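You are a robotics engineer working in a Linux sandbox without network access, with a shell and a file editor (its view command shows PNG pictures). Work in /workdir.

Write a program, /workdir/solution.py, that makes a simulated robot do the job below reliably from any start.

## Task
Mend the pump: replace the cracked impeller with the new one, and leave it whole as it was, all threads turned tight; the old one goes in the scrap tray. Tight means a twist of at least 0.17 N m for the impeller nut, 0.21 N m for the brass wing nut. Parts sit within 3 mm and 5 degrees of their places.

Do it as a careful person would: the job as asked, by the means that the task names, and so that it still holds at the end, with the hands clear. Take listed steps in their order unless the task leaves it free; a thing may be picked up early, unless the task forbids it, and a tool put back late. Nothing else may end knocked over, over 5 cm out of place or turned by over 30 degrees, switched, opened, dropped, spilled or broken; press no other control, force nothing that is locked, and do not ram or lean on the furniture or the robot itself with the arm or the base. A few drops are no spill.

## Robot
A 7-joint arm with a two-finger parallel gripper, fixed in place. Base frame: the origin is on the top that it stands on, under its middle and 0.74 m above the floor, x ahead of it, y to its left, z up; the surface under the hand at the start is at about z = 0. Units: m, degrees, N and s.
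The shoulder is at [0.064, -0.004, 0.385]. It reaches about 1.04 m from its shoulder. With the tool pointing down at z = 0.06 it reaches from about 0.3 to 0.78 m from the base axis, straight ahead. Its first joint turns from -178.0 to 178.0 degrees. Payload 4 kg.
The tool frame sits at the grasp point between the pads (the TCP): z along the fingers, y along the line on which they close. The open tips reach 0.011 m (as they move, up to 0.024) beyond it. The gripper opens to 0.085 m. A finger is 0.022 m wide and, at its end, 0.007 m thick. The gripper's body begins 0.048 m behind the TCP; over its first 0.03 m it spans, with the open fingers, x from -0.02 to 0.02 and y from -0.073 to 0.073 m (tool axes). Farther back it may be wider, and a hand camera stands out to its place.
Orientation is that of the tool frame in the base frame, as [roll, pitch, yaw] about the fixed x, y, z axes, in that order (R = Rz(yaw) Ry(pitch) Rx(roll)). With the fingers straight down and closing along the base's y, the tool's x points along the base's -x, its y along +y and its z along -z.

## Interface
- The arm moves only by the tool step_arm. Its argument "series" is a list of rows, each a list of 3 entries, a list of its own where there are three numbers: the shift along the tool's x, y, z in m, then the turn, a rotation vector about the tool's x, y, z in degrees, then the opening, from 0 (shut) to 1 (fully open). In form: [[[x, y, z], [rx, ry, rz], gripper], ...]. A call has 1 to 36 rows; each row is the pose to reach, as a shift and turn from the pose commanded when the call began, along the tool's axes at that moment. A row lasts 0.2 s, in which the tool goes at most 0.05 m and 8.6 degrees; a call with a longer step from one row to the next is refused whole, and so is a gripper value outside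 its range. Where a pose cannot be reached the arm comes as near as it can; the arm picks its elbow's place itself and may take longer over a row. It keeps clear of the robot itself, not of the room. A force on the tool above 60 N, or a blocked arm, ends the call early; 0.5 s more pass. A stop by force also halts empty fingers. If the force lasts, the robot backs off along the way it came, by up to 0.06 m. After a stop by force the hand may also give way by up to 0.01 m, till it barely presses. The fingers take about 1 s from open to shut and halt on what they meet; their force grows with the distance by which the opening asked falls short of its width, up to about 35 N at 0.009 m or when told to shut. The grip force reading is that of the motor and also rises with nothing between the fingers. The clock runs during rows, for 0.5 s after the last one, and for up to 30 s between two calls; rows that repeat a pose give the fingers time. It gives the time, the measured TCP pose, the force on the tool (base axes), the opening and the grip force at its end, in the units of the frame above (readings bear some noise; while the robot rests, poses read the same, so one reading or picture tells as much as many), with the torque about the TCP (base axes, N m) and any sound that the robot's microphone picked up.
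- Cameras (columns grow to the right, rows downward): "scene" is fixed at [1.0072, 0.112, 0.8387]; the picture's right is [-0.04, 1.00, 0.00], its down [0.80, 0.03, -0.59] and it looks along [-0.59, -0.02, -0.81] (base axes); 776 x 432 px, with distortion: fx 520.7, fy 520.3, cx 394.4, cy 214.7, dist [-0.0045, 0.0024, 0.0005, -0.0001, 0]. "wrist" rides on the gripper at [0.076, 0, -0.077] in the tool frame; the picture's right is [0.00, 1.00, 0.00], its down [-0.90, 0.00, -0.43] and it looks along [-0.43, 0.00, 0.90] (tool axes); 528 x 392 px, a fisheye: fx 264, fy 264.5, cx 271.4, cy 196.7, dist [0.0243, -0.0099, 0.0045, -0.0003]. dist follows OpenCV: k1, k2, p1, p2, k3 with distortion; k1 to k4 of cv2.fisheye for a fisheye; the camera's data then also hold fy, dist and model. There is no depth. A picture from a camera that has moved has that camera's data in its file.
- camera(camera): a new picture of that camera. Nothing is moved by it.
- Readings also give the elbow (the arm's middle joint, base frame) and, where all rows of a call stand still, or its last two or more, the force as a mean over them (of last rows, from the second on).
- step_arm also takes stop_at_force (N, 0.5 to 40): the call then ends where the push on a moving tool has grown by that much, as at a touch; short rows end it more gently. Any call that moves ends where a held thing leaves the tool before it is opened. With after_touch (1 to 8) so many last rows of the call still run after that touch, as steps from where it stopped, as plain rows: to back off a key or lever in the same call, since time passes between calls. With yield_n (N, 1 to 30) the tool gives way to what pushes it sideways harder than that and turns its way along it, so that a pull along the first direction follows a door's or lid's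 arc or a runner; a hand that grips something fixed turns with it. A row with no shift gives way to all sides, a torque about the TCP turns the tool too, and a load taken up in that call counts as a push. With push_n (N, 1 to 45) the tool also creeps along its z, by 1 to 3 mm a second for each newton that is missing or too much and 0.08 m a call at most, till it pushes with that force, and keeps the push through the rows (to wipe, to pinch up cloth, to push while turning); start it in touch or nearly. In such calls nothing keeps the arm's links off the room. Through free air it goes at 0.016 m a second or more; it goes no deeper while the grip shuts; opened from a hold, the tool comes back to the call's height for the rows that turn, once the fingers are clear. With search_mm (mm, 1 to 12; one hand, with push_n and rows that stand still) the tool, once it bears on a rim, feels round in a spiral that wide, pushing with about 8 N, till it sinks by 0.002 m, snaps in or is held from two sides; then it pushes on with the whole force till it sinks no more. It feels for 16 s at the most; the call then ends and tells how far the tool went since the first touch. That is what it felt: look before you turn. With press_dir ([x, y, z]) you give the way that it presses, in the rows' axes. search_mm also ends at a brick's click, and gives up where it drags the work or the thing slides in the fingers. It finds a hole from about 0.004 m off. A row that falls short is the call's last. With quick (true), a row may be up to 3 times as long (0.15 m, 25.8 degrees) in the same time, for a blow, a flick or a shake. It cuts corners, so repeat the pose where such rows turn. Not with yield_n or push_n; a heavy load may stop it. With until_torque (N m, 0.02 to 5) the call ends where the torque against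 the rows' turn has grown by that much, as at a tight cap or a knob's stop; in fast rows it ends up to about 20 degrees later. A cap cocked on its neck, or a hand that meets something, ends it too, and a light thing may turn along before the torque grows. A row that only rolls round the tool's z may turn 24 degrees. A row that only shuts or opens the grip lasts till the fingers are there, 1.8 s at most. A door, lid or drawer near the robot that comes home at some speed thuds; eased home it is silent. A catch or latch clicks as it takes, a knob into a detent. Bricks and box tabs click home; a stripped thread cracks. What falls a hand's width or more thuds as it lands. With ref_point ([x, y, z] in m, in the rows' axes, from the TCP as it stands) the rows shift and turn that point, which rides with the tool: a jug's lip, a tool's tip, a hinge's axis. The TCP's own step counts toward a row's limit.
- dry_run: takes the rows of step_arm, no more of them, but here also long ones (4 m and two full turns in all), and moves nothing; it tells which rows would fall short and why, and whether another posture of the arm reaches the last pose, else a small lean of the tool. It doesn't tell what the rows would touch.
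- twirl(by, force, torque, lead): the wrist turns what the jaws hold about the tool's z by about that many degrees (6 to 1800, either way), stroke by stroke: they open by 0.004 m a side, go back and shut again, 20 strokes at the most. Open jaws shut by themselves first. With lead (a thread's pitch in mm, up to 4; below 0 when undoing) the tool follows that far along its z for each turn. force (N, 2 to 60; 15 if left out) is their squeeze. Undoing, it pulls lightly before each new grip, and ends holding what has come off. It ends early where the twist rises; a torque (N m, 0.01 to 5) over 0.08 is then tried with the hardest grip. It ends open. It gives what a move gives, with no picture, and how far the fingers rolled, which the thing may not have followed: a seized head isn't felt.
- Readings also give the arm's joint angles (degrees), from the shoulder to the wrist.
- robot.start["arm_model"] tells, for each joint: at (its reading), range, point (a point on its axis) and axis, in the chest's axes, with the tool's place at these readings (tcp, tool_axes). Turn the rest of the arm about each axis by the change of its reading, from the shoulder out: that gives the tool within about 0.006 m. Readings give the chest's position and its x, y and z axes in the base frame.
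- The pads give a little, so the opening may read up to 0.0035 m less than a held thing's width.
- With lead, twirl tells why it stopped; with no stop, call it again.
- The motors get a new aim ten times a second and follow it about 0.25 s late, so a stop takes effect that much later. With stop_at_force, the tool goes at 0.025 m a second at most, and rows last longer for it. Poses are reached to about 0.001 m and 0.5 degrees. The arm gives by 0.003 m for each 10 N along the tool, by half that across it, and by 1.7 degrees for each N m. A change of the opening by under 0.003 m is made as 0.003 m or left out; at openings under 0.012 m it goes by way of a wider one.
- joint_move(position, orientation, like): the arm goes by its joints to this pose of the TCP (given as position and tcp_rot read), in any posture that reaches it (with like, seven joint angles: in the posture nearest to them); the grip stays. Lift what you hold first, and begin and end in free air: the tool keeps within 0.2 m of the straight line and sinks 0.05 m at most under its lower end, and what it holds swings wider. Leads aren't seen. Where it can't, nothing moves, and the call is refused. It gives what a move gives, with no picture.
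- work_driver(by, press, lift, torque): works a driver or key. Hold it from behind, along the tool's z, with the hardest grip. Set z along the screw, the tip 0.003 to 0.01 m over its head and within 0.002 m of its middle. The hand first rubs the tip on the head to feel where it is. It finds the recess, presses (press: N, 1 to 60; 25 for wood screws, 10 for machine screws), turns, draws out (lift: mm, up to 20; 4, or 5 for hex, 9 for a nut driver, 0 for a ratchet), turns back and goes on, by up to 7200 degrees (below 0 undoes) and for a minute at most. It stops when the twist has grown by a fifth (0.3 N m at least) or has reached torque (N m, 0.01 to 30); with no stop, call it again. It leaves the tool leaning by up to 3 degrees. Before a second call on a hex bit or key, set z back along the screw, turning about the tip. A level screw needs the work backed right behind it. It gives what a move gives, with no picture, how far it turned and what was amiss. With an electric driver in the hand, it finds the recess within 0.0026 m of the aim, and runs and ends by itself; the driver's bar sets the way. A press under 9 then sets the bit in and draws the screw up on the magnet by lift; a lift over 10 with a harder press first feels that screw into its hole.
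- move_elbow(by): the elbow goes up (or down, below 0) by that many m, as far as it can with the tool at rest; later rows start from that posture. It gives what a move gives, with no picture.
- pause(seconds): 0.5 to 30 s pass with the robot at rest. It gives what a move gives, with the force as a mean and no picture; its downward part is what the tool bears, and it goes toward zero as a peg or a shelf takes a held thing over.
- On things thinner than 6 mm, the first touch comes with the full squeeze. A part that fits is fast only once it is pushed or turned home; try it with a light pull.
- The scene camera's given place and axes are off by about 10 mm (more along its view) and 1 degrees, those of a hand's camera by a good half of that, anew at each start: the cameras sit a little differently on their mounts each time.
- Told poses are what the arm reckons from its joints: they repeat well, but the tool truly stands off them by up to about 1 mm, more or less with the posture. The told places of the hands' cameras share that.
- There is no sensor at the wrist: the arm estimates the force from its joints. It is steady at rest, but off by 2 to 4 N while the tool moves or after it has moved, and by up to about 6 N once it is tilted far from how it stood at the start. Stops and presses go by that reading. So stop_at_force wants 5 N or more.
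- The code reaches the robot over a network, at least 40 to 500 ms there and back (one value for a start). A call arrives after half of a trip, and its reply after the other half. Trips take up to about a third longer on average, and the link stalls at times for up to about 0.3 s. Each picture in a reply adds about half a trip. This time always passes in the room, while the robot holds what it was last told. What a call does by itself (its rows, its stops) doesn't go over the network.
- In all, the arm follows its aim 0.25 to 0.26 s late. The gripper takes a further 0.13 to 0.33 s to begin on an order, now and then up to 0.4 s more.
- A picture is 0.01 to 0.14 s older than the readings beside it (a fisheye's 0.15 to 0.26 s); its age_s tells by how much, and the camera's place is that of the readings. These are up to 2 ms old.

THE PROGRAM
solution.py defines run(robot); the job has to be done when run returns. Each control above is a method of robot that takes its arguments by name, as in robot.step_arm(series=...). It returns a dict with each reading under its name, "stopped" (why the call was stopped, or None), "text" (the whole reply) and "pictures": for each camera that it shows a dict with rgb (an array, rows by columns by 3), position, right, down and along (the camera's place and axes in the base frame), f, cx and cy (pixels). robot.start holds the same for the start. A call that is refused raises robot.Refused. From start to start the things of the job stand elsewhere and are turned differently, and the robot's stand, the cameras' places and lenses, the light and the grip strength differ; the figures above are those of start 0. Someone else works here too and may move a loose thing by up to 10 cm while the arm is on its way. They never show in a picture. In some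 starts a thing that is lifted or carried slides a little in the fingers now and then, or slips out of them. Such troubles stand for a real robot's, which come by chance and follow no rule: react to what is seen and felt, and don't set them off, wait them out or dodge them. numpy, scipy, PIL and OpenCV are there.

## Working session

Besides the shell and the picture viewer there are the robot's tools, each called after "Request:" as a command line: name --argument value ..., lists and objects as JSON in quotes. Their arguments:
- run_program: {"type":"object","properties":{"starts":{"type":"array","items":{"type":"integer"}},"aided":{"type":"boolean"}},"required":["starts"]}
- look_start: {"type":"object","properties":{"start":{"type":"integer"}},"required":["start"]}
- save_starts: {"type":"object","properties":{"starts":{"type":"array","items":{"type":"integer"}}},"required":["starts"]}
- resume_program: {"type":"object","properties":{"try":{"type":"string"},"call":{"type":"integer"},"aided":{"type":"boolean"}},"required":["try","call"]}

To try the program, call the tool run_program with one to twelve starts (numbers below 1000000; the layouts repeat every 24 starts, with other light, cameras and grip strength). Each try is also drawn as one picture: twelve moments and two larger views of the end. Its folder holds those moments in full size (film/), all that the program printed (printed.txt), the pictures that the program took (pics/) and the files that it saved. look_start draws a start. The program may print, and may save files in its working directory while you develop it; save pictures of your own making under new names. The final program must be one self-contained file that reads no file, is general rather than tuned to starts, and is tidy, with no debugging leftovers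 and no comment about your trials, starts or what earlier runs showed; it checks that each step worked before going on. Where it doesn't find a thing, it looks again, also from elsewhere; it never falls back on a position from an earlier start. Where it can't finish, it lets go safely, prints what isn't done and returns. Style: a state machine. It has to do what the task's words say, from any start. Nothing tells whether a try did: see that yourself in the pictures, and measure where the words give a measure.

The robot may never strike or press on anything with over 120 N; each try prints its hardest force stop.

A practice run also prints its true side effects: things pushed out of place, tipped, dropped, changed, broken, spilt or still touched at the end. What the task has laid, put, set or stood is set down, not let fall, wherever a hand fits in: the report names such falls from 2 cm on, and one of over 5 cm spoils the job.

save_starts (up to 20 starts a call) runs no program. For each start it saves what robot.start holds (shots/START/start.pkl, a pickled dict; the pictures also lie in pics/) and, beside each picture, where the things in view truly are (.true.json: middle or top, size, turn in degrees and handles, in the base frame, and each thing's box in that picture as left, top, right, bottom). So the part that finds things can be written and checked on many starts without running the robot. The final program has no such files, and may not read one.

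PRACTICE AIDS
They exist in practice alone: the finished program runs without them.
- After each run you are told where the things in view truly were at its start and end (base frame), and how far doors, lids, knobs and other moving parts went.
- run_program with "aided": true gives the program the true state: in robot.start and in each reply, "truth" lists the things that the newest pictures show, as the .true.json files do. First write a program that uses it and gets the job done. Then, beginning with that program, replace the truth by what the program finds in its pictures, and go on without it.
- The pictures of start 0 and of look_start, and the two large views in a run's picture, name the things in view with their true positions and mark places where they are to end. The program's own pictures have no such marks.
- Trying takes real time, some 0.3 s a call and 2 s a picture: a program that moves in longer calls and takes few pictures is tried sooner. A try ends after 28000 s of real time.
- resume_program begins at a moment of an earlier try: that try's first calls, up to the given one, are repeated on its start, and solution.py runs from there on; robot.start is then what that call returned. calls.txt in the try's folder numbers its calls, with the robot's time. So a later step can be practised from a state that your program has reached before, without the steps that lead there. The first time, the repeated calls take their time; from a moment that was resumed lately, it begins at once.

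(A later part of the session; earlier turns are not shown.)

```bash
cd /workdir && cat dev/40_job.py
```

```text
# ---------------------------------------------------------------- the job

FAINT, PLAIN, SURE = 0.15, 0.3, 0.45        # qualities of a sighting
MOST_TROUBLES, MOST_ALIKE = 24, 6
ROAM = 0.35                                 # how far from the pump the hand goes to look


class Eye:
    """Takes the hand camera round the bench and keeps track of where the things are."""

    def __init__(self, robot, hand, things):
        self.robot, self.hand, self.things = robot, hand, things
        self.mount = np.zeros(6)
        self.pump = self.room = None
        self.pump_views, self.tidy_views = [], []
        self.tray, self.housing = (next(thing for thing in things if thing.kind is kind) for kind in (TRAY, HOUSING))

    def solids(self, but=()):
        """The shapes of the motor and of all things but these, where they are known to be."""
        motor = [put(solid, self.pump) for solid in MOTOR_SHAPE + PINS]
        return motor + [solid for thing in self.things if thing not in but for solid in thing.solids()]

    def odds(self, place):
        """How far a sighting there is trusted: not beyond the arm's reach, and less at the foot of a tall thing."""
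        if self.hand.reach(place) > 0.87:
            return 0.0
        return 0.6 if self.room and self.room.wall_distance(place) < 0.025 else 1.0

    def seat_of(self, part):
        return Pose(self.pump.rot, put(part.seat, self.pump))

    def view_from(self, place, turn, z):
        hand = self.hand
        place = hand.shoulder + unit(hand.bearing(place)) * np.clip(hand.reach(place), 0.2, 0.77)
        hand.rise(z)
        hand.opening = FULL_OPEN
        if hand.awkwardness() > 0:
            hand.tidy_posture(place, hand.bearing(place) + turn)
        hand.travel(place, hand.bearing(place) + turn, z)
        if hand.gap < FULL_OPEN - 0.003:
            hand.grip(FULL_OPEN)
        reply = self.robot.camera(camera="wrist")
        dump('v', reply, self.mount.copy())  # DEV
        return View(reply["pictures"]["wrist"], self.mount)

    def look_at(self, place):
        """Two views from opposite sides of a place; the hand stays over the bench round the pump."""
        way = place[:2] - self.pump.place[:2]
        place = at(self.pump.place[:2] + way * ROAM / max(np.linalg.norm(way), ROAM), 0)
        z = TRAVEL_Z if self.room.wall_distance(place) > 0.1 else HIGH_Z
        self.rise_over_walls(place)
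        side = 1 if self.hand.heading > self.hand.bearing(place) else -1
        return [self.view_from(place, turn * side, z) for turn in (80, -80)][::side]

    def first_places(self):
        """Where to look for the pump: where the scene camera points, then all round the arm."""
        scene, shoulder = self.robot.start["pictures"]["scene"], self.hand.shoulder
        aimed = np.array(scene["position"]) - np.array(scene["along"]) * scene["position"][2] / scene["along"][2]
        yield shoulder + unit(self.hand.bearing(aimed)) * np.clip(self.hand.reach(aimed), 0.35, 0.55)
        for turn in (0, 40, -40, 80, -80, 120, -120):
            yield shoulder + 0.48 * unit(turn)

    def survey(self):
        """Finds the pump, fits the camera's mount to it, and maps the bench round it."""
        for place in self.first_places():
            self.mount[:] = 0
            self.hand.tidy_posture(place, self.hand.bearing(place))
            seen = find([self.view_from(place, 0, POSTURE_Z)], PUMP, place, 0.3)
            if seen.quality < FAINT or not 0.25 < self.hand.reach(seen.pose.place) < 0.75:
                continue
            views = [self.view_from(seen.pose.place, turn, HIGH_Z) for turn in (0, 100, -100)]
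            seen = best_of([seen] + [find([view], PUMP, seen.pose.place, 0.1) for view in views])
            seen = fit(views, PUMP, seen.pose, reaches=(12, 8, 5, 3, 2), calibrate=True)
            if seen.quality < SURE:
                continue
            views += [self.view_from(seen.pose.place, turn, 0.19) for turn in (-110, 0, 110)]
            seen = fit(views, PUMP, seen.pose, reaches=WIDE, calibrate=True)
            log('survey', seen.quality, seen.pose.place, yaw_of(seen.pose), self.mount * 1000)  # DEV
            if seen.quality > SURE:
                return self.map_bench(seen.pose, views)
        raise Trouble("the pump is nowhere to be seen")

    def map_bench(self, pump, views):
        self.place_pump(pump)
        loose = [thing for thing in self.things if not thing.fitted]
        for thing in loose:
            seen = find(self.blinded(views, thing), thing.kind, pump.place, MAP_RADIUS, odds=self.odds)
            thing.pose = seen.pose if seen.quality > FAINT else None
        self.room = Room(self.hand, pump.place, self.bare(views))

    def place_pump(self, pose):
        """Notes where the pump stands; the parts on it go with it."""
        turn, self.pump = yaw_of(pose) - yaw_of(self.pump or pose), pose
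        for part in self.things:
            if part.fitted:
                seat = self.seat_of(part)
                part.pose = Pose(spin("z", turn) @ (part.pose or seat).rot, seat.place)

    def blinded(self, views, thing):
        """The views without all else that is known; the tray stays, as a thing may lie in it."""
        walls = self.room.cells[self.room.walls] if self.room else ()
        return [view.without(self.solids(but=(thing, self.tray)), walls) for view in views]

    def bare(self, views):
        """The views without all that is known."""
        tray = [put(solid, self.tray.pose) for solid in TRAY_SHAPE] if self.tray.pose else []
        return [view.without(self.solids() + tray) for view in views]

    def check_pump(self):
        """Looks at the pump, and follows it if it has been moved."""
        kind = CLOSED if self.housing.fitted else MOTOR
        for _ in range(3):
            self.pump_views = self.look_at(self.pump.place)
            seen = fit(self.pump_views, kind, self.pump)
            if seen.quality < SURE:
                seen = best_of([seen, find(self.pump_views, kind, self.pump.place, 0.15)])
            yaw = yaw_of(self.pump) + wrap(yaw_of(seen.pose) - yaw_of(self.pump), 180)
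            pose = upright(seen.pose.place, 0, yaw)
            log('  pump', seen.quality, (pose.place - self.pump.place)[:2] * 1000, yaw - yaw_of(self.pump))  # DEV
            if seen.quality < PLAIN or apart(put(STUDS, pose), put(STUDS, self.pump)).max() < 0.0015:
                return
            self.place_pump(pose)
            self.tidy_views = []

    def floor_under(self, place):
        """The height of the bench there, or of the tray's floor."""
        if self.tray.pose is None:
            return 0.0
        inside = np.abs((place - self.tray.pose.place) @ self.tray.pose.rot)[:2] < [0.064, 0.049]
        return TRAY_FLOOR * inside.all()

    def stands(self, thing):
        return tilt_of(thing.pose) < 1 and abs(thing.pose.place[2] - self.floor_under(thing.middle())) < 0.002

    def on_bench(self, views, thing, centre, radius):
        """The best sighting of a thing that lies on the bench or in the tray, or leans on something."""
        views, kind = self.blinded(views, thing), thing.kind
        seen = find(views, kind, centre, radius, odds=self.odds)
        if seen.pose is None or thing is self.tray:
            return seen
        if self.floor_under(seen.pose.place):
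            seen = best_of([seen._replace(quality=0.0), find(views, kind, seen.pose.place, 0.03, TRAY_FLOOR)])
        if kind is NUT and 80 < tilt_of(seen.pose) < 100:
            return lying_nut(views, seen)
        leaning = fit(views, kind, seen.pose, ANYHOW, WIDE)
        if seen.quality < SURE and distance(seen.pose.place, self.solids(but=[thing])) < 2 * kind.radius + 0.01:
            leaning = best_of([leaning, find_askew(views, kind, seen.pose.place, 2 * kind.radius, 0, 3 * kind.radius)])
        if leaning.quality > max(seen.quality + 0.2, PLAIN) and abs(tilt_of(leaning.pose) - tilt_of(seen.pose)) > 10:
            return leaning._replace(quality=leaning.quality * self.odds(leaning.pose.place))
        if kind.period == 60 and tilt_of(seen.pose) < 1:
            return seen._replace(pose=upright(seen.pose.place, seen.pose.place[2], hex_yaw(views, seen.pose)))
        return seen

    def on_seat(self, views, part):
        """The best sighting of the part standing on its seat, or higher up on the same pin."""
        seat, kind = self.seat_of(part), part.kind
        slack = ON_BENCH + [0, 0, 0.01, 0, 0, 0]
        turns = range(0, 180, 20) if kind is WING else [0]
        sightings = [fit(views, kind, upright(seat.place, z, yaw_of(seat) + turn), slack)
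                     for z in np.arange(seat.place[2], 0.12, 0.006) for turn in turns]
        return best_of(seen for seen in sightings if apart(seen.pose.place, seat.place) < 0.003)

    def on_pump(self, part):
        """The best sighting of a part that lies on the pump in any way."""
        views, kind = self.pump_views, part.kind
        if kind.pieces[0].colour == "grey" and self.tidy_views:
            views = [view.compared(earlier) for view, earlier in zip(views, self.tidy_views)]
        alike = [thing for thing in self.things
                 if thing is not part and thing.kind.pieces[0].colour == kind.pieces[0].colour == "brass"]
        views = [view.without([solid for thing in alike for solid in thing.solids()]) for view in views]
        floor = LID_Z if self.housing.fitted and part is not self.housing else FLANGE_Z
        resting = find(views, kind, self.pump.place, 0.07, floor)
        beside = [view.discounted([put(solid, self.pump) for solid in MOTOR_SHAPE]) for view in views]
        askew = find_askew(beside, kind, self.pump.place, 0.055 + kind.radius, FLANGE_Z - 1.5 * kind.radius, 0.15)
        sightings = [self.on_seat(views, part), resting]
        for seen, doubt in ((resting, 0.0), (askew, 0.08)):
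            if seen.pose:
                seen = fit(views, kind, seen.pose, ANYHOW)
                sightings.append(seen._replace(quality=seen.quality - doubt))
        log('  on pump', [round(float(seen.quality), 2) for seen in sightings])  # DEV
        return best_of(sightings)

    def look_for(self, thing, centre):
        """The best sighting of a thing about this place, checked from right above it.

        On the bench it counts for more where the thing was known to be.
        """
        at_pump = apart(centre, self.pump.place) < 0.07
        if at_pump:
            self.check_pump()
        seen = self.on_bench(self.pump_views if at_pump else self.look_at(centre), thing, centre, 0.22)
        above = self.on_pump(thing) if at_pump and thing is not self.tray else Sighting(None, 0.0)
        log('  look', thing.kind.name, centre[:2], seen.quality, above.quality)  # DEV
        if seen.quality > max(FAINT, above.quality - 0.2) and apart(seen.pose.place, centre) > 0.04:
            seen = self.on_bench(self.look_at(seen.pose.place), thing, seen.pose.place, 0.05)
        if above.quality > max(seen.quality, PLAIN):
            return above
        expected = seen.pose and thing.pose and apart(seen.pose.place, thing.pose.place) < 0.015
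        return seen._replace(quality=seen.quality + 0.12 * bool(expected))

    def search(self, thing, places):
        """Looks about one place after another till the thing is seen for sure; gives the best sighting."""
        best = Sighting(None, 0.0)
        for place in places:
            try:
                best = best_of([best, self.look_for(thing, place)])
            except Trouble as trouble:
                print(f"A look for the {thing.kind.name} failed: {trouble}")
            if best.quality > SURE:
                break
        return best

    def note(self, thing, pose):
        thing.pose = pose
        if tilt_of(pose) < 8:
            thing.pose = upright(pose.place, pose.place[2], yaw_of(pose))
            if thing.seat is not None and FLANGE_Z - 0.01 < pose.place[2] < 0.119:
                thing.fitted = apart(pose.place, self.seat_of(thing).place) < 0.003

    def places_round_pump(self, last):
        """Places from which all the bench round the pump can be seen, those near the last known place first."""
        cells = self.room.cells[::2, ::2].reshape(-1, 3)
        cells = cells[(np.abs(self.hand.reach(cells) - 0.49) < 0.27) & (apart(cells, self.pump.place) < ROAM)
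                      & (self.room.distance_to(self.room.walls, cells) > 0.02)]
        place = self.pump.place
        while (apart(cells, place) > 0.19).any():
            cells = cells[apart(cells, place) > 0.19]
            place = cells[np.argmin(apart(cells, last))]
            yield place

    def rise_over_walls(self, place):
        """Lifts the hand high if its way to this place passes a tall thing."""
        if self.room.distance_to(self.room.walls, np.linspace(self.hand.pos, place, 20)).min() < 0.1:
            self.hand.rise(HIGH_Z)


class Job:
    """The state machine. Each state is a method that returns the name of the next one."""

    def __init__(self, robot):
        self.robot, self.hand = robot, Hand(robot)
        self.wings = [Thing(WING, stud, True) for stud in STUDS]
        housing, nut = Thing(HOUSING, FLANGE_Z * UP, True), Thing(NUT, 0.109 * UP, True)
        old, new, self.tray = Thing(OLD, 0.084 * UP, True), Thing(NEW, 0.084 * UP), Thing(TRAY)
        self.eye = Eye(robot, self.hand, self.wings + [housing, nut, old, self.tray, new])
        self.steps = ([("strip", part) for part in self.wings + [housing, nut]] + [("scrap", old)]
                      + [("build", part) for part in [new, nut, housing] + self.wings])
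        self.load = None

    @property
    def part(self):
        return self.steps[0][1]

    def run(self):
        state, troubles = "survey", []
        while state != "end":
            try:
                log('==', state, self.part.kind.name if self.steps else '', self.hand.time)  # DEV
                state = getattr(self, state)()
            except (Trouble, ValueError, self.robot.Refused) as trouble:
                troubles.append(str(trouble))
                print(f"Trouble in {state}: {trouble}")
                log('TROUBLE', state, trouble, self.hand.time)  # DEV
                if not isinstance(trouble, Trouble): log(__import__('traceback').format_exc())  # DEV
                hopeless = len(troubles) >= MOST_TROUBLES or troubles[-MOST_ALIKE:] == [str(trouble)] * MOST_ALIKE
                state = "give_up" if hopeless else "recover"

    # -------- states

    def survey(self):
        self.eye.survey()
        return "next_step"

    def next_step(self):
        self.eye.check_pump()
        self.eye.tidy_views = self.eye.pump_views
        return self.steps[0][0] if self.steps else "inspect"

    def strip(self):
        """Takes the part off the pump and stands it on the bench."""
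        if self.part.fitted:
            self.take_off(self.part)
            self.park()
        self.stand_up(self.part)
        return self.step_done()

    def scrap(self):
< truncated lines 288-308 >
...     if thread:
            self.tighten(thread)
        self.let_go(part.kind.handling.opening)
        return self.step_done()

    def inspect(self):
        for wing in self.wings:
            seen = self.eye.on_seat(self.eye.pump_views, wing)
            log('  inspect', seen.quality, seen.pose and seen.pose.place)  # DEV
            if seen.quality < PLAIN or seen.pose.place[2] > wing.seat[2] + 0.004:
                self.steps.append(("build", wing))
                raise Trouble("a wing nut is not down on the housing")
        self.hand.rise(HIGH_Z)
        print("The pump is mended and tight; the cracked impeller is in the scrap tray.")
        return "end"

    def recover(self):
        """Empties the hand and finds out where the part of this step has got to."""
        if self.eye.room is None:
            return "survey"
        self.empty_hand()
        if not self.steps:
            return "next_step"
        self.part.fitted = False
        self.locate(self.part)
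        if not self.part.fitted:
            self.stand_up(self.part)
        self.eye.check_pump()
        return self.steps[0][0]

    def give_up(self):
        for ending in (self.empty_hand, lambda: self.let_go(0.06), lambda: self.hand.rise(HIGH_Z)):
            try:
                ending()
            except (Trouble, self.robot.Refused) as trouble:
                print(f"Trouble in letting go: {trouble}")
        print("Not done: " + ", ".join(f"{state} the {part.kind.name}" for state, part in self.steps))
        return "end"

    def step_done(self):
        self.steps.pop(0)
        self.hand.balked.clear()
        self.eye.room.shunned[:] = False
        return "next_step"

    # -------- finding and fetching

    def locate(self, thing):
        """Looks for a thing where it was last, on and about the pump, on its seat by touch, and farther off."""
        eye, last = self.eye, self.eye.pump.place if thing.pose is None else thing.middle()
        seen = eye.search(thing, ([last] if apart(last, eye.pump.place) > 0.07 else []) + [eye.pump.place])
        if seen.quality <= SURE:
            if self.feels_seated(thing):
                return
            seen = best_of([seen, eye.search(thing, eye.places_round_pump(last))])
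        if seen.quality < PLAIN:
            raise Trouble(f"the {thing.kind.name} is nowhere to be seen")
        eye.note(thing, seen.pose)
        report(eye, thing, seen)  # DEV

    def feels_seated(self, thing):
        """Shuts the fingers where they would take the thing off its seat: is it there?"""
        if not self.steps or thing is not self.part or thing.kind is WING:
            return False
        last, thing.pose = thing.pose, self.eye.seat_of(thing)
        try:
            self.grasp(thing, self.seat_lift(thing))
            thing.fitted = True
        except Trouble:
            thing.pose = last
        self.let_go(thing.kind.handling.opening)
        return thing.fitted

    def stand_up(self, part):
        """Brings the part to stand on the bench where its plain grip can take it, and returns that grip."""
        eye, hand = self.eye, self.hand

        def suits(heading):
            seat = eye.seat_of(part)
            return abs(self.seating_heading(part, yaw_of(part.pose) - heading) - hand.bearing(seat.place)) < 120

        for _ in range(9):
            if not part.fitted:
                self.locate(part)
            if part.fitted:
                self.take_off(part)
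            else:
                lift = eye.stands(part) and eye.room.plain_lift(part, eye.solids(but=[part]), suits)
                if lift:
                    return lift
                _, lift = eye.room.righting_lift(part, eye.solids(but=[part]))
                if lift is None:
                    self.make_room(part)
                    continue
                log('  righting', tilt_of(part.pose), [round(float(x), 3) for x in lift[1:]], lift.place)  # DEV
                self.grasp(part, lift, narrower=lift.gap)
            self.park()
        raise Trouble(f"the {part.kind.name} does not come to stand")

    def reach_down(self, place, heading, pitch, opening):
        hand = self.hand
        hand.opening = opening
        self.eye.rise_over_walls(place)
        hand.travel(place, heading, max(TRAVEL_Z, place[2] + 0.07))
        if pitch:
            hand.move(pitch=pitch)
        hand.line_up(place + 0.05 * UP)
        hand.feel_down(place[2], 7.0, 0.005)
        if hand.pos[2] > place[2] + 0.003:
            raise Trouble("something is in the way of the fingers")

    def make_room(self, part):
        """For a part that the fingers cannot get round: slides it into the open, or moves a neighbour or the pump."""
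        eye = self.eye
        push = eye.room.shove(part, eye.solids(but=[part]))
        if push:
            part.pose = part.pose._replace(place=part.pose.place + self.push(push, 10.0))
            return
        others = [thing for thing in eye.things if thing is not part and not thing.fitted]
        if any(self.moves_aside(thing, part) for thing in others):
            return
        solids = [solid for thing in others for solid in thing.solids()]
        push = apart(part.middle(), eye.pump.place) < 0.12 and eye.room.pump_shove(eye.pump, part, eye.solids(), solids)
        if not push:
            raise Trouble(f"the fingers cannot get at the {part.kind.name}")
        self.push(push, 40.0)
        eye.check_pump()

    def moves_aside(self, thing, part):
        """Stands a loose thing elsewhere if it is right beside the part and easy to take; True if it does."""
        eye = self.eye
        if distance(part.middle(), thing.solids()) > part.kind.radius + 0.025 or eye.floor_under(thing.middle()):
            return False
        self.locate(thing)
        lift = eye.stands(thing) and eye.room.plain_lift(thing, eye.solids(but=[thing]))
        if lift:
            eye.room.shun(thing.middle())
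            self.grasp(thing, lift)
            self.park()
        return bool(lift)

    def push(self, push, force):
        """Pushes along the bench with the shut fingers; gives the way that they went."""
        hand, (start, end, heading, pitch) = self.hand, push
        log('  shove', force, start, end, heading - self.hand.bearing(start), pitch)  # DEV
        with hand.attempt(start, heading, pitch):
            self.reach_down(start, heading, pitch, 0.0)
            hand.move(end, step=0.005, free=False, stop_at_force=force)
        way = at(hand.pos - start, 0)
        hand.move(start, step=0.01)
        hand.withdraw()
        return way

    def grasp(self, part, lift, narrower=0.006):
        """Takes hold of a part; it may shift into a grip that is narrower than planned by so much."""
        hand = self.hand
        with hand.attempt(*lift[:3]):
            self.reach_down(*lift[:4])
            log('  grasp', part.kind.name, hand.pos, lift.heading - hand.bearing(lift.place))  # DEV
            if not max(lift.gap - narrower, 0.002) < hand.grip(0) < lift.gap + 0.005:
                raise Trouble(f"the fingers missed the {part.kind.name}")
        rot = tool_axes(lift.heading, lift.pitch)
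        pose = Pose(rot.T @ part.pose.rot, (part.pose.place - lift.place) @ rot)
        self.load = Load(part, pose, lift._replace(gap=min(lift.gap, hand.gap)))

    def check_load(self):
        if self.hand.gap < max(0.5 * self.load.lift.gap, 0.002):
            raise Trouble(f"the {self.load.part.kind.name} slipped out of the fingers")

    def carry(self, place, heading):
        """Takes the load over the pump's height to above a place."""
        hand, (part, pose, lift) = self.hand, self.load
        balls = np.vstack([part_balls(part.kind, pose), hand_balls(lift.gap)])
        pitches = np.linspace(min(lift.pitch, lift.release, 0), max(lift.pitch, lift.release, 0), 7)
        z = OVER_PUMP_Z + depth_below(balls, pitches).max()
        hand.rise(z, 0.01)
        self.check_load()
        if hand.awkwardness() > 20:
            hand.tidy_posture(place, heading)
        hand.travel(place, heading, z, 0.025)
        if lift.release:
            hand.move(pitch=lift.release, rest=2)
        self.check_load()

    def park(self):
        """Sets the load down on the bench; where there is no room to tip it as planned, as it was picked up."""
        eye, (part, pose, lift) = self.eye, self.load
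        for release in (lift.release, lift.pitch):
            self.load = Load(part, pose, lift._replace(release=release))
            spot = eye.room.parking(self.load, eye.bare(eye.pump_views), eye.solids(but=[part]), eye.pump.place)
            if spot:
                return self.set_down(*spot)
        raise Trouble("there is no room on the bench")

    def set_down(self, place, heading):
        hand, (part, _, lift) = self.hand, self.load
        with hand.attempt(place, heading, lift.release):
            self.carry(place, heading)
            hand.move(place + 0.06 * UP, step=0.02)
            if not hand.feel_down(place[2] + 0.012, 7.0, 0.005):
                hand.feel_down(place[2] - 0.012)
        self.check_load()
        log('  down', hand.pos[2] - place[2], place, heading - hand.bearing(place))  # DEV
        if hand.pos[2] > place[2] + (0.015 if lift.release == lift.pitch else 0.03):
            self.eye.room.shun(place)
            raise Trouble(f"something is in the way where the {part.kind.name} is to stand")
        self.let_go(lift.opening)

    def let_go(self, opening):
        """Opens the fingers and draws them up; a load is noted where it was left."""
        hand = self.hand
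        if self.load:
            part, pose, _ = self.load
            part.pose = Pose(hand.rot @ pose.rot, hand.pos + hand.rot @ pose.place)
        self.load = None
        hand.grip(opening)
        hand.withdraw()

    def empty_hand(self):
        """Puts down on the bench what the fingers still hold, unless it is fast on the pump."""
        hand = self.hand
        if self.load and hand.grip(0) > max(0.5 * self.load.lift.gap, 0.002) and hand.comes_free():
            self.load.part.fitted = False
            self.park()
        elif self.load or hand.gap < FULL_OPEN - 0.003:
            self.let_go(self.load.lift.opening if self.load else max(hand.opening, min(hand.gap + 0.02, FULL_OPEN)))

    # -------- work on the pump

    def seat_lift(self, part):
        handling = part.kind.handling
        place = part.pose.place + handling.height * UP
        about = -40 if handling.thread else 0
        heading = self.hand.handy(place, yaw_of(part.pose) + handling.turn, handling.period, about)
        return Lift(place, heading, 0, handling.opening, handling.gap, 0)

    def take_off(self, part):
        """Grips the part on the pump, undoes it if it is a nut, and ends with it loose in the hand."""
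        hand, seat, thread = self.hand, self.eye.seat_of(part), part.kind.handling.thread
        yaw = yaw_of(seat)
        if part.kind is WING:
            seen = self.eye.on_seat(self.eye.pump_views, part)
            if seen.quality < PLAIN:
                raise Trouble("the wing nut is not seen on its stud")
            part.pose, yaw = seen.pose, yaw_of(seen.pose)
        z = part.pose.place[2] if part.pose.place[2] > seat.place[2] + 0.002 else seat.place[2]
        part.pose = upright(seat.place, z, yaw)
        self.grasp(part, self.seat_lift(part))
        if thread and not hand.comes_free():
            first = hand.bearing(seat.place) + 90 - hand.heading
            halves = int(np.ceil((360 * (thread.start - z) / thread.pitch + 150 - first) / 180))
            hand.strokes([first] + [180] * max(halves, 0), thread.pitch, thread.opening)
            for tries in itertools.count():
                if hand.comes_free():
                    break
                if tries > 6:
                    raise Trouble(f"the {part.kind.name} does not come undone")
                hand.strokes([None, 180], thread.pitch, thread.opening)
        part.fitted = False

    def seating_heading(self, part, yaw_in_hand):
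        seat = self.eye.seat_of(part)
        return self.hand.handy(seat.place, yaw_of(seat) - yaw_in_hand, part.kind.period)

    def put_on(self, part):
        """Lowers the held part over its pin, feeling round if it does not go down; a nut is started on its thread."""
        hand, handling, seat = self.hand, part.kind.handling, self.eye.seat_of(part).place
        thread = handling.thread
        if thread:
            heading, rests, slack, swings = hand.bearing(seat) + WRIST_TURN, thread.start, 0.0045, []
        else:
            heading = self.seating_heading(part, yaw_of(part.pose) - self.load.lift.heading)
            rests, slack, swings = seat[2], 0.007, [1.5, -1.5] if part.kind is HOUSING else [12, -12, 24, -24]
        shifts = [0.0014 * unit(heading + angle) for angle in (0, 180, 90, 270)]
        above = OVER_PUMP_Z - 0.01 + handling.height
        self.carry(seat, heading)
        for shift, swing in [(0, 0)] + [(0, swing) for swing in swings] + [(shift, 0) for shift in shifts]:
            hand.move(heading=heading + swing)
            hand.line_up(at(seat[:2] + shift, above))
            hand.feel_down(rests + handling.height - 0.005, 6.0)
            self.check_load()
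            high = hand.pos[2] - handling.height - rests
            log('  rests', high, shift, swing)  # DEV
            if abs(high) < slack and (not thread or self.catches(thread)):
                part.fitted = True
                return
            hand.rise(above, 0.005)
        raise Trouble(f"the {part.kind.name} does not go on")

    def catches(self, thread):
        """Turns a nut as far as the wrist goes in one grip: has it caught the thread?"""
        self.hand.strokes([-2 * WRIST_TURN], thread.pitch, thread.opening)
        return not self.hand.comes_free()

    def tighten(self, thread):
        """Runs a started nut down, then turns it on in small steps till three readings of its twist say tight."""
        hand, kind, started = self.hand, self.load.part.kind, 2 * WRIST_TURN
        handling, middle = kind.handling, hand.bearing(hand.pos)
        hand.grip(thread.opening)
        hand.move(at(hand.aim, thread.start + handling.height + 0.001 - thread.pitch * started / 360), free=False)
        halves, rest = divmod(thread.play - started - 135, 180)
        hand.strokes([None, -135] + [-180] * halves + [-rest], thread.pitch, thread.opening)
        twists = [0.0]
        while sum(twist >= thread.twist for twist in twists) < 3:
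            if len(twists) > 60:
                raise Trouble(f"the {kind.name} does not get tight")
            step = 7 if max(twists[-3:]) > 0.1 else 18
            back = [None] if hand.heading - step < middle - WRIST_TURN else []
            hand.strokes(back + [-step], 0, thread.opening, 5)
            twists.append(hand.weigh_twist(handling.gap + 0.009))
        log('  twists', np.round(twists, 2).tolist())  # DEV


def run(robot):
    Job(robot).run()
```

View /workdir/runs/039_start187/film.png

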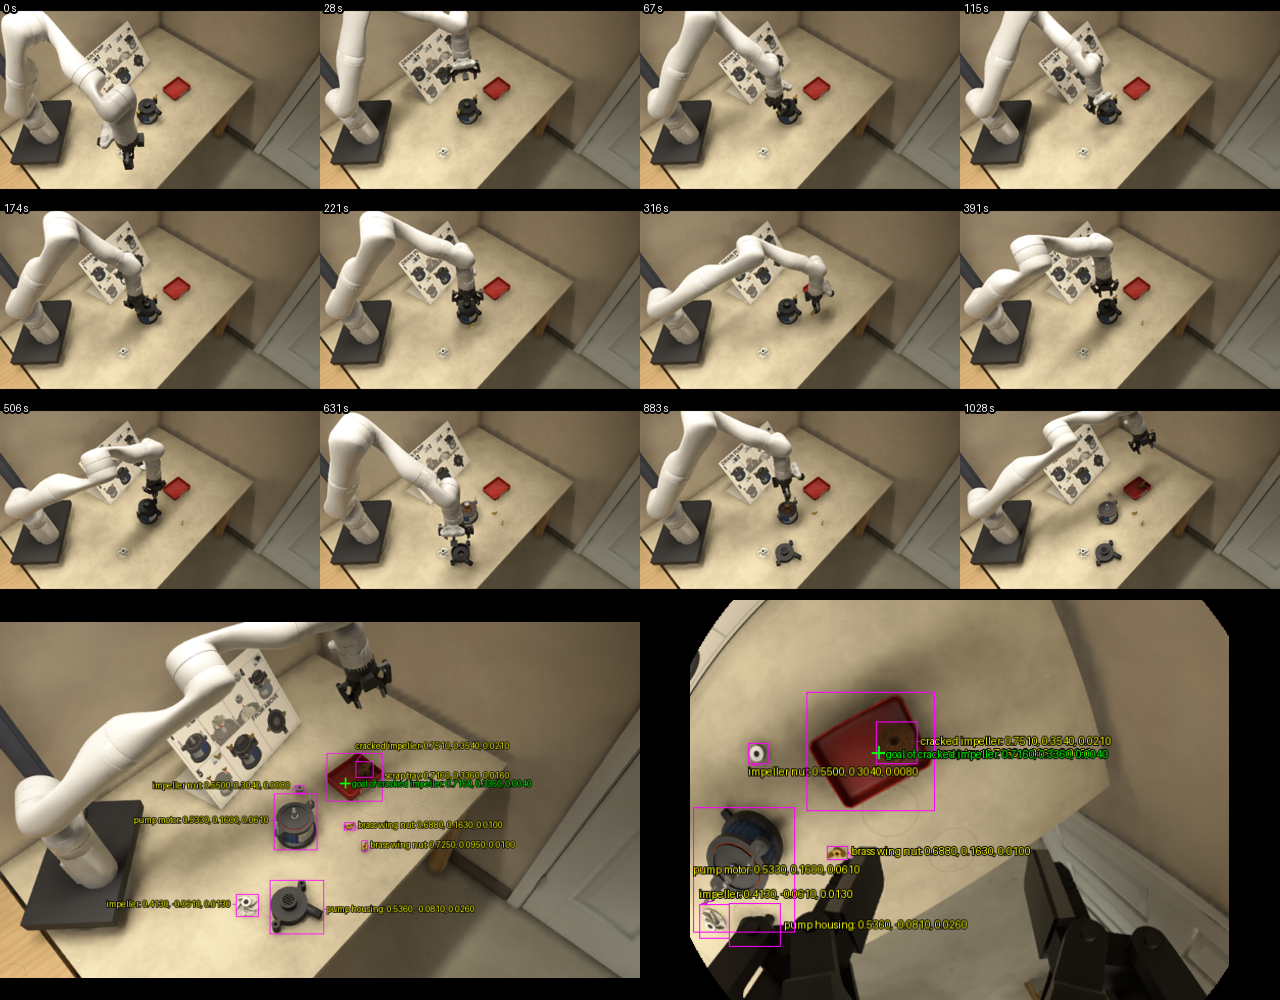

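```bash
cd /workdir && sed -n 283,312p dev/40_job.py; cat dev/20_hand.py
```

```text
            self.park()
        self.stand_up(self.part)
        return self.step_done()

    def scrap(self):
        """Sets the old impeller down in the tray."""
        old, tray = self.part, self.tray
        self.locate(tray)
        if old.fitted:
            self.take_off(old)
        else:
            self.grasp(old, self.stand_up(old))
        height = TRAY_FLOOR + old.kind.handling.height
        self.set_down(at(tray.pose.place, height), self.hand.bearing(tray.pose.place))
        self.locate(old)
        if not self.eye.floor_under(old.middle()) or old.pose.place[2] > 0.02:
            raise Trouble("the cracked impeller is not in the tray")
        return self.step_done()

    def build(self):
        """Puts the part on its seat; a nut is turned tight."""
        part = self.part
        thread = part.kind.handling.thread
        self.grasp(part, self.stand_up(part))
        self.put_on(part)
        if thread:
            self.tighten(thread)
        self.let_go(part.kind.handling.opening)
        return self.step_done()

# ---------------------------------------------------------------- the arm

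Aim = namedtuple("Aim", "place heading pitch rot opening")


def tool_axes(heading, pitch):
    return spin("z", heading) @ np.diag([1.0, -1.0, -1.0]) @ spin("y", pitch)


class Hand:
    """Moves the tool by place, heading (the direction of its x) and pitch (fingers from down toward the heading)."""

    def __init__(self, robot):
        self.robot = robot
        start = robot.start
        self.shoulder = np.array(start["chest position"][:2]) + start["arm_model"]["point"][0][:2]
        self.note(start)
        self.opening, self.pitch = min(self.gap, FULL_OPEN), 0.0
        self.balked = []
        self.resync()

    def note(self, reply):
        self.pos = np.array(reply["position"], float)
        self.rot = Rotation.from_euler("xyz", reply["tcp_rot"], degrees=True).as_matrix()
        self.gap = reply["finger_gap"]
        self.twist = reply["wrist_torque"][2]
        self.joints = reply["joint angles"]
        trace(self, reply)  # DEV
        return reply

    def resync(self, near=None):
        """Takes the measured pose as the commanded one."""
        near = self.bearing(self.pos) + self.joints[6] if near is None else near
        self.aim, self.aim_rot = self.pos.copy(), self.rot.copy()
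        self.heading = near + wrap(bearing_of(self.rot[:, 1]) + 90 - near)

    def bearing(self, place):
        """The heading at which the wrist is in the middle of its range."""
        return bearing_of(place[:2] - self.shoulder)

    def reach(self, place):
        return apart(place, self.shoulder)

    def handy(self, place, heading, period=360.0, about=0.0):
        """The equal of this heading that lies nearest the middle of the wrist's range."""
        middle = self.bearing(place) + about
        return middle + wrap(heading - middle, period)

    def lean(self, wrist):
        """Degrees by which the fingers must swing outward (below 0: inward) to bring this wrist within reach."""
        r = self.reach(wrist)
        far = np.sqrt(np.maximum(ARM_FAR ** 2 - (wrist[..., 2] - SHOULDER_Z) ** 2, 0.1))
        return np.degrees(np.arcsin(np.clip((r - np.clip(r, ARM_NEAR, far)) / WRIST_LENGTH, -0.7, 0.7)))

    def at_ease(self, rots, places):
        """Which of these tool poses the arm takes without leaning, its elbow well up, and has not failed at."""
        wrists = places - WRIST_LENGTH * rots[..., 2]
        nearest = np.interp(rots[..., 2, 2], [-1, -0.5], [ARM_NEAR, 0.38])
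        fine = (self.lean(wrists) == 0) & (self.reach(wrists) > nearest) & (self.reach(places) > TOOL_NEAR)
        for rot, place in self.balked:
            fine &= (apart(places, place) > 0.02) | (np.linalg.norm(rots - rot, axis=(-1, -2)) > 0.5)
        return fine

    @contextmanager
    def attempt(self, place, heading, pitch):
        """A pose at which the work runs into trouble is not planned again."""
        self.balked.append(Pose(tool_axes(heading, pitch), place))
        yield
        self.balked.pop()

    def attitude(self, place, heading, pitch=0.0):
        rot = tool_axes(heading, pitch)
        wrist = place - WRIST_LENGTH * rot[:, 2]
        return Rotation.from_rotvec(at(unit(self.bearing(wrist) - 90), 0) * self.lean(wrist), True).as_matrix() @ rot

    def path(self, start, place, heading, pitch, step, turn):
        """Poses along the straight line from a pose on, no farther apart than asked."""
        first, last = np.append(start.place, start[1:3]), np.append(place, [heading, pitch])
        slip = Rotation.from_matrix(self.attitude(*start[:3]).T @ start.rot).as_rotvec()
        count = int(max(1, np.ceil(np.linalg.norm(place - start.place) / step),
                        np.ceil(abs(heading - start.heading) / turn - 1e-6)))
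        while True:
            poses = []
            for share in np.arange(1, count + 1) / count:
                *xyz, h, p = first + share * (last - first)
                rot = self.attitude(np.array(xyz), h, p) @ Rotation.from_rotvec((1 - share) * slip).as_matrix()
                poses.append(Aim(np.array(xyz), h, p, rot, start.opening))
            widest = max(Rotation.from_matrix(a.rot.T @ b.rot).magnitude() for a, b in zip([start] + poses, poses))
            if np.degrees(widest) < max(turn, 7.5) + 1 or count > 300:
                return poses
            count += 1 + count // 4

    def commanded(self):
        return Aim(self.aim, self.heading, self.pitch, self.aim_rot, self.opening)

    def rows(self, poses):
        return [[(self.aim_rot.T @ (pose.place - self.aim)).tolist(),
                 Rotation.from_matrix(self.aim_rot.T @ pose.rot).as_rotvec(degrees=True).tolist(),
                 pose.opening / FULL_OPEN] for pose in poses]

    def follow(self, poses, **guard):
        """Runs through these poses, one a row; False if a guard ended it early."""
        for k in range(0, len(poses), 36):
            part = poses[k:k + 36]
            reply = self.note(self.robot.step_arm(series=self.rows(part), **guard))
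            if reply["stopped"] or "out of reach" in reply["text"]:
                self.ended_early(reply, part, guard)
                return False
            self.aim, self.heading, self.pitch, self.aim_rot, self.opening = part[-1]
        return True

    def move(self, place=None, heading=None, pitch=None, step=0.04, turn=7.5, rest=0, free=True, **guard):
        """Goes there in a straight line and stays for `rest` rows; False if a guard ended it early.

        `free` says that nothing holds the tool, so that its measured pose may correct the reckoned one.
        """
        place = self.aim if place is None else np.array(place, float)
        poses = self.path(self.commanded(), place, self.heading if heading is None else heading,
                          self.pitch if pitch is None else pitch, step, turn)
        if not self.follow(poses + poses[-1:] * rest, **guard):
            return False
        if free:
            self.settle()
        return True

    def settle(self):
        self.aim = self.aim + 0.3 * (self.pos - self.aim)
        drift = Rotation.from_matrix(self.aim_rot.T @ self.rot).as_rotvec()
        self.aim_rot = self.aim_rot @ Rotation.from_rotvec(0.3 * drift).as_matrix()

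    def strokes(self, turns, pitch, opening, turn=22.6):
        """Turns a nut by these angles (anticlockwise from above), going back by half a turn between them.

        The fingers begin round the nut and end shut on it. A None among the angles only goes back.
        """
        poses = [self.commanded()]
        for k, angle in enumerate(turns):
            if k:
                back = -180 * np.sign(turns[-1])
                poses.append(poses[-1]._replace(opening=opening))
                poses += self.path(poses[-1], poses[-1].place, poses[-1].heading + back, 0, 1, 22.6)
            if angle:
                poses.append(poses[-1]._replace(opening=0.0))
                lead = np.array([0, 0, pitch * angle / 360])
                poses += self.path(poses[-1], poses[-1].place + lead, poses[-1].heading + angle, 0, 1, turn)
                poses.append(poses[-1])
        self.follow(poses[1:])

    def ended_early(self, reply, poses, guard):
        """Works out the commanded pose after a stop; a stop that no guard asked for is trouble."""
        place, heading = poses[-1][:2]
        start, first, poses = self.aim, self.heading, [self.commanded()] + poses
        row = np.argmin([np.linalg.norm(pose.rot - self.rot) + 10 * np.linalg.norm(pose.place - self.pos)
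                         for pose in poses])
        self.pitch = poses[row].pitch
        self.resync(poses[row].heading)
        if "out of reach" in reply["text"]:
            back = poses[max(row - 3, 0)]
            self.note(self.robot.step_arm(series=self.rows(self.path(self.commanded(), *back[:3], 0.03, 7.5)[:36])))
            self.pitch = back.pitch
            self.resync(back.heading)
            raise Trouble("the arm does not reach there")
        if not (guard and "asked" in reply["stopped"]):
            raise Trouble("the move ended early: " + reply["stopped"].split(";")[0])
        if abs(heading - first) > 1:
            share = (self.heading - first) / (heading - first)
        else:
            share = (self.pos - start) @ (place - start) / max((place - start) @ (place - start), 1e-10)
        share = np.clip(share, 0, 1)
        self.aim, self.heading = start + share * (place - start), first + share * (heading - first)
        self.aim_rot = self.attitude(self.aim, self.heading, self.pitch)

    def grip(self, opening):
        self.opening = opening
        self.note(self.robot.step_arm(series=[[[0, 0, 0], [0, 0, 0], opening / FULL_OPEN]]))
        return self.gap

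    def rise(self, z, step=0.02):
        if self.aim[2] < z - 0.001:
            self.move(at(self.aim, z), step=step)

    def withdraw(self):
        """Draws the empty hand up clear of the work, turning the fingers downward on the last stretch."""
        self.rise(TRAVEL_Z - 0.04)
        self.move(self.aim + 0.04 * UP, pitch=0.0)

    def travel(self, place, heading, z=TRAVEL_Z, step=0.04):
        """Up to this height at least, across with the fingers pointing down, and down to it."""
        self.rise(z)
        if self.pitch:
            self.move(pitch=0.0)
        if self.aim[2] > z + 0.02:
            self.move(at(place, self.aim[2]), heading, step=step)
        self.move(at(place, z), heading, step=step, rest=2)

    def line_up(self, place):
        """Comes to rest at a place in free air, taking out what the arm fell short by."""
        self.move(place, step=0.02, rest=1)
        if np.linalg.norm((place - self.pos)[:2]) > 0.0004:
            self.move(self.aim + 0.7 * at(place - self.pos, 0), rest=1, free=False)

    def feel_down(self, z, force=5.0, step=0.0025):
        """Lowers the tool to z or till it rests on something; True if it does."""
        for _ in range(6):
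            before = self.pos[2]
            if self.move(at(self.aim, z), step=step, free=False, stop_at_force=force):
                return False
            if before - self.pos[2] < 0.0008:
                break
        return True

    def comes_free(self):
        """Pulls lightly on the gripped nut: does it lift? If not, the tool goes back."""
        aim, before = self.aim, self.pos[2]
        self.move(aim + [0, 0, 0.005], step=0.001, free=False, stop_at_force=6.0)
        if self.pos[2] - before > 0.003:
            return True
        self.move(aim, free=False)
        return False

    def weigh_twist(self, opening):
        """Lets go of a nut and gives the twist that was on it, by the fall of the torque."""
        twist = self.twist
        self.grip(opening)
        return twist - self.twist

    def tidy_posture(self, place, heading):
        """Goes high up, then by the joints to over a place, elbow up and wrist unwound, if there is a way."""
        place, bearing = at(place, POSTURE_Z), self.bearing(place)
        turns = Rotation.from_matrix(self.attitude(place, heading)).as_euler("xyz", degrees=True)
        like = [float(bearing), 25.0, 0.0, 100.0, 0.0, 55.0, float(heading - bearing)]
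        try:
            self.rise(POSTURE_Z)
        except Trouble:
            if self.pos[2] < HIGH_Z:
                raise
        with suppress(self.robot.Refused):
            self.note(self.robot.joint_move(position=place.tolist(), orientation=turns.tolist(), like=like))
            self.pitch = 0.0
            self.resync(heading)

    def awkwardness(self):
        """Degrees by which the elbow has swung too far out, or the wrist flipped over."""
        off_middle = self.joints[6] - (self.heading - self.bearing(self.pos))
        return max(abs(self.joints[2]) - 55, abs(self.joints[4]) - 70, abs(off_middle) - 60)
```

View /workdir/runs/039_start175/film.png

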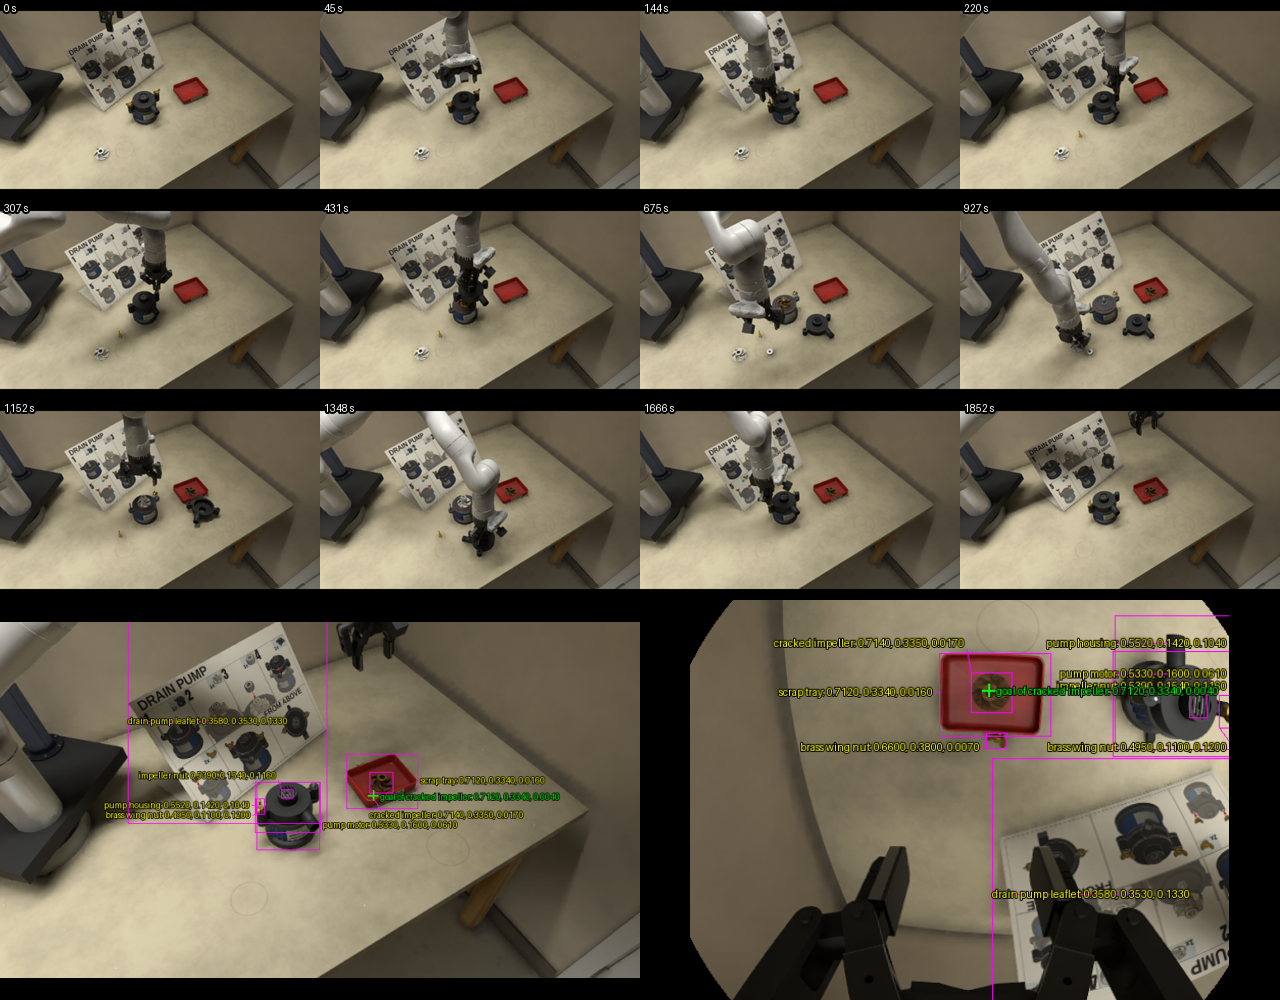

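```bash
cd /workdir && cat dev/rebuild.py dev/t_aside.py; tail -30 runs/039_start175/printed.txt | cut -c1-220; echo; grep -n -B14 -A4 'held thing left the tool 1432' runs/039_start171/printed.txt | cut -c1-220
```

```text
# rebuilds the Eye of a logged run offline: job=rebuild('026_start132')
exec(open('/workdir/dev/off.py').read())
import re
def trace(*a): pass
def log(*a): pass
def report(*a): pass
for f in ('20_hand','35_room','40_job'): exec(open(f'/workdir/dev/{f}.py').read())
class R:
    def __init__(s,o): s.start=o
def rebuild(run):
    d='/workdir/runs/'+run
    l=[x for x in open(d+'/log.txt') if x.startswith('survey')][-1]
    place=np.array(re.search(r'\[(.*?)\]',l).group(1).split(),float); yaw=float(l.split(']')[1].split()[0])
    fs=sorted(glob.glob(d+'/*_v.pkl'))
    o=load(sorted(glob.glob('/workdir/shots/*/start.pkl'))[0])
    job=Job(R(o)); eye=job.eye; eye.mount[:]=load(fs[7])['extra']
    views=[view(f,eye.mount) for f in fs[1:7]]
    eye.map_bench(upright(place,0,yaw),views)
    job.views=lambda *ns:[view(d+f'/{n:03d}_v.pkl',eye.mount) for n in ns]
    job.eye.pump_views=job.views(8,9); job.survey_views=views
    return job
def tcp_of(v):
    y=v.axes[:,0]; z=-.43*v.axes[:,1]+.903*v.axes[:,2]; x=np.cross(y,z); return v.place-.076*x+.077*z
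def over(run,job,P,r=.01):
    out=[]
    for f in sorted(glob.glob('/workdir/runs/'+run+'/*_v.pkl')):
        p=load(f)['pictures']['wrist']; v=type('V',(),dict(place=np.array(p['position']),axes=np.column_stack([p[k] for k in ('right','down','along')])))
        if apart(tcp_of(v),P)<r: out.append(int(os.path.basename(f)[:3]))
    return out
exec(open('/workdir/dev/rebuild.py').read())
job=rebuild('030_start171'); eye=job.eye
eye.place_pump(upright(np.array([0.531,0.198,0]),0,yaw_of(eye.pump)+2))
w1,w2,housing,nut,old,tray,new=eye.things
for t in (w1,w2,housing,nut,old): t.fitted=False
vs=job.views(114,115)
for t,c in ((housing,(0.673,0.059)),(old,(0.621,0.095)),(nut,(0.448,0.023)),(w1,(0.515,-0.005))):
    t.pose=None
for t,c in ((housing,(0.673,0.059)),(old,(0.621,0.095)),(nut,(0.448,0.023)),(w1,(0.515,-0.005))):
    s=eye.on_bench(vs,t,at(c,0),0.04); eye.note(t,s.pose); print(t.kind.name,s.quality,t.middle(),tilt_of(t.pose))
w2.pose=upright((0.549,0.304),0,0)
for t in eye.things:
    if t is not old: print(t.kind.name, distance(old.middle(),t.solids()), eye.floor_under(t.middle()))
lift=eye.room.plain_lift(housing,eye.solids(but=[housing])); print(lift)
rot = tool_axes(lift.heading, lift.pitch); pose = Pose(rot.T @ housing.pose.rot, (housing.pose.place - lift.place) @ rot)
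job.hand.pos=lift.place; eye.room.shun(housing.middle()); eye.pump_views=job.views(92,93)
sp=eye.room.parking(Load(housing,pose,lift),eye.bare(eye.pump_views),eye.solids(but=[housing]),eye.pump.place); print(sp)
r=tool_axes(sp[1],0); housing.pose=Pose(r@pose.rot,sp[0]+r@pose.place)
print(eye.room.righting_lift(old,eye.solids(but=[old])))
Not done: build the wing nut
```

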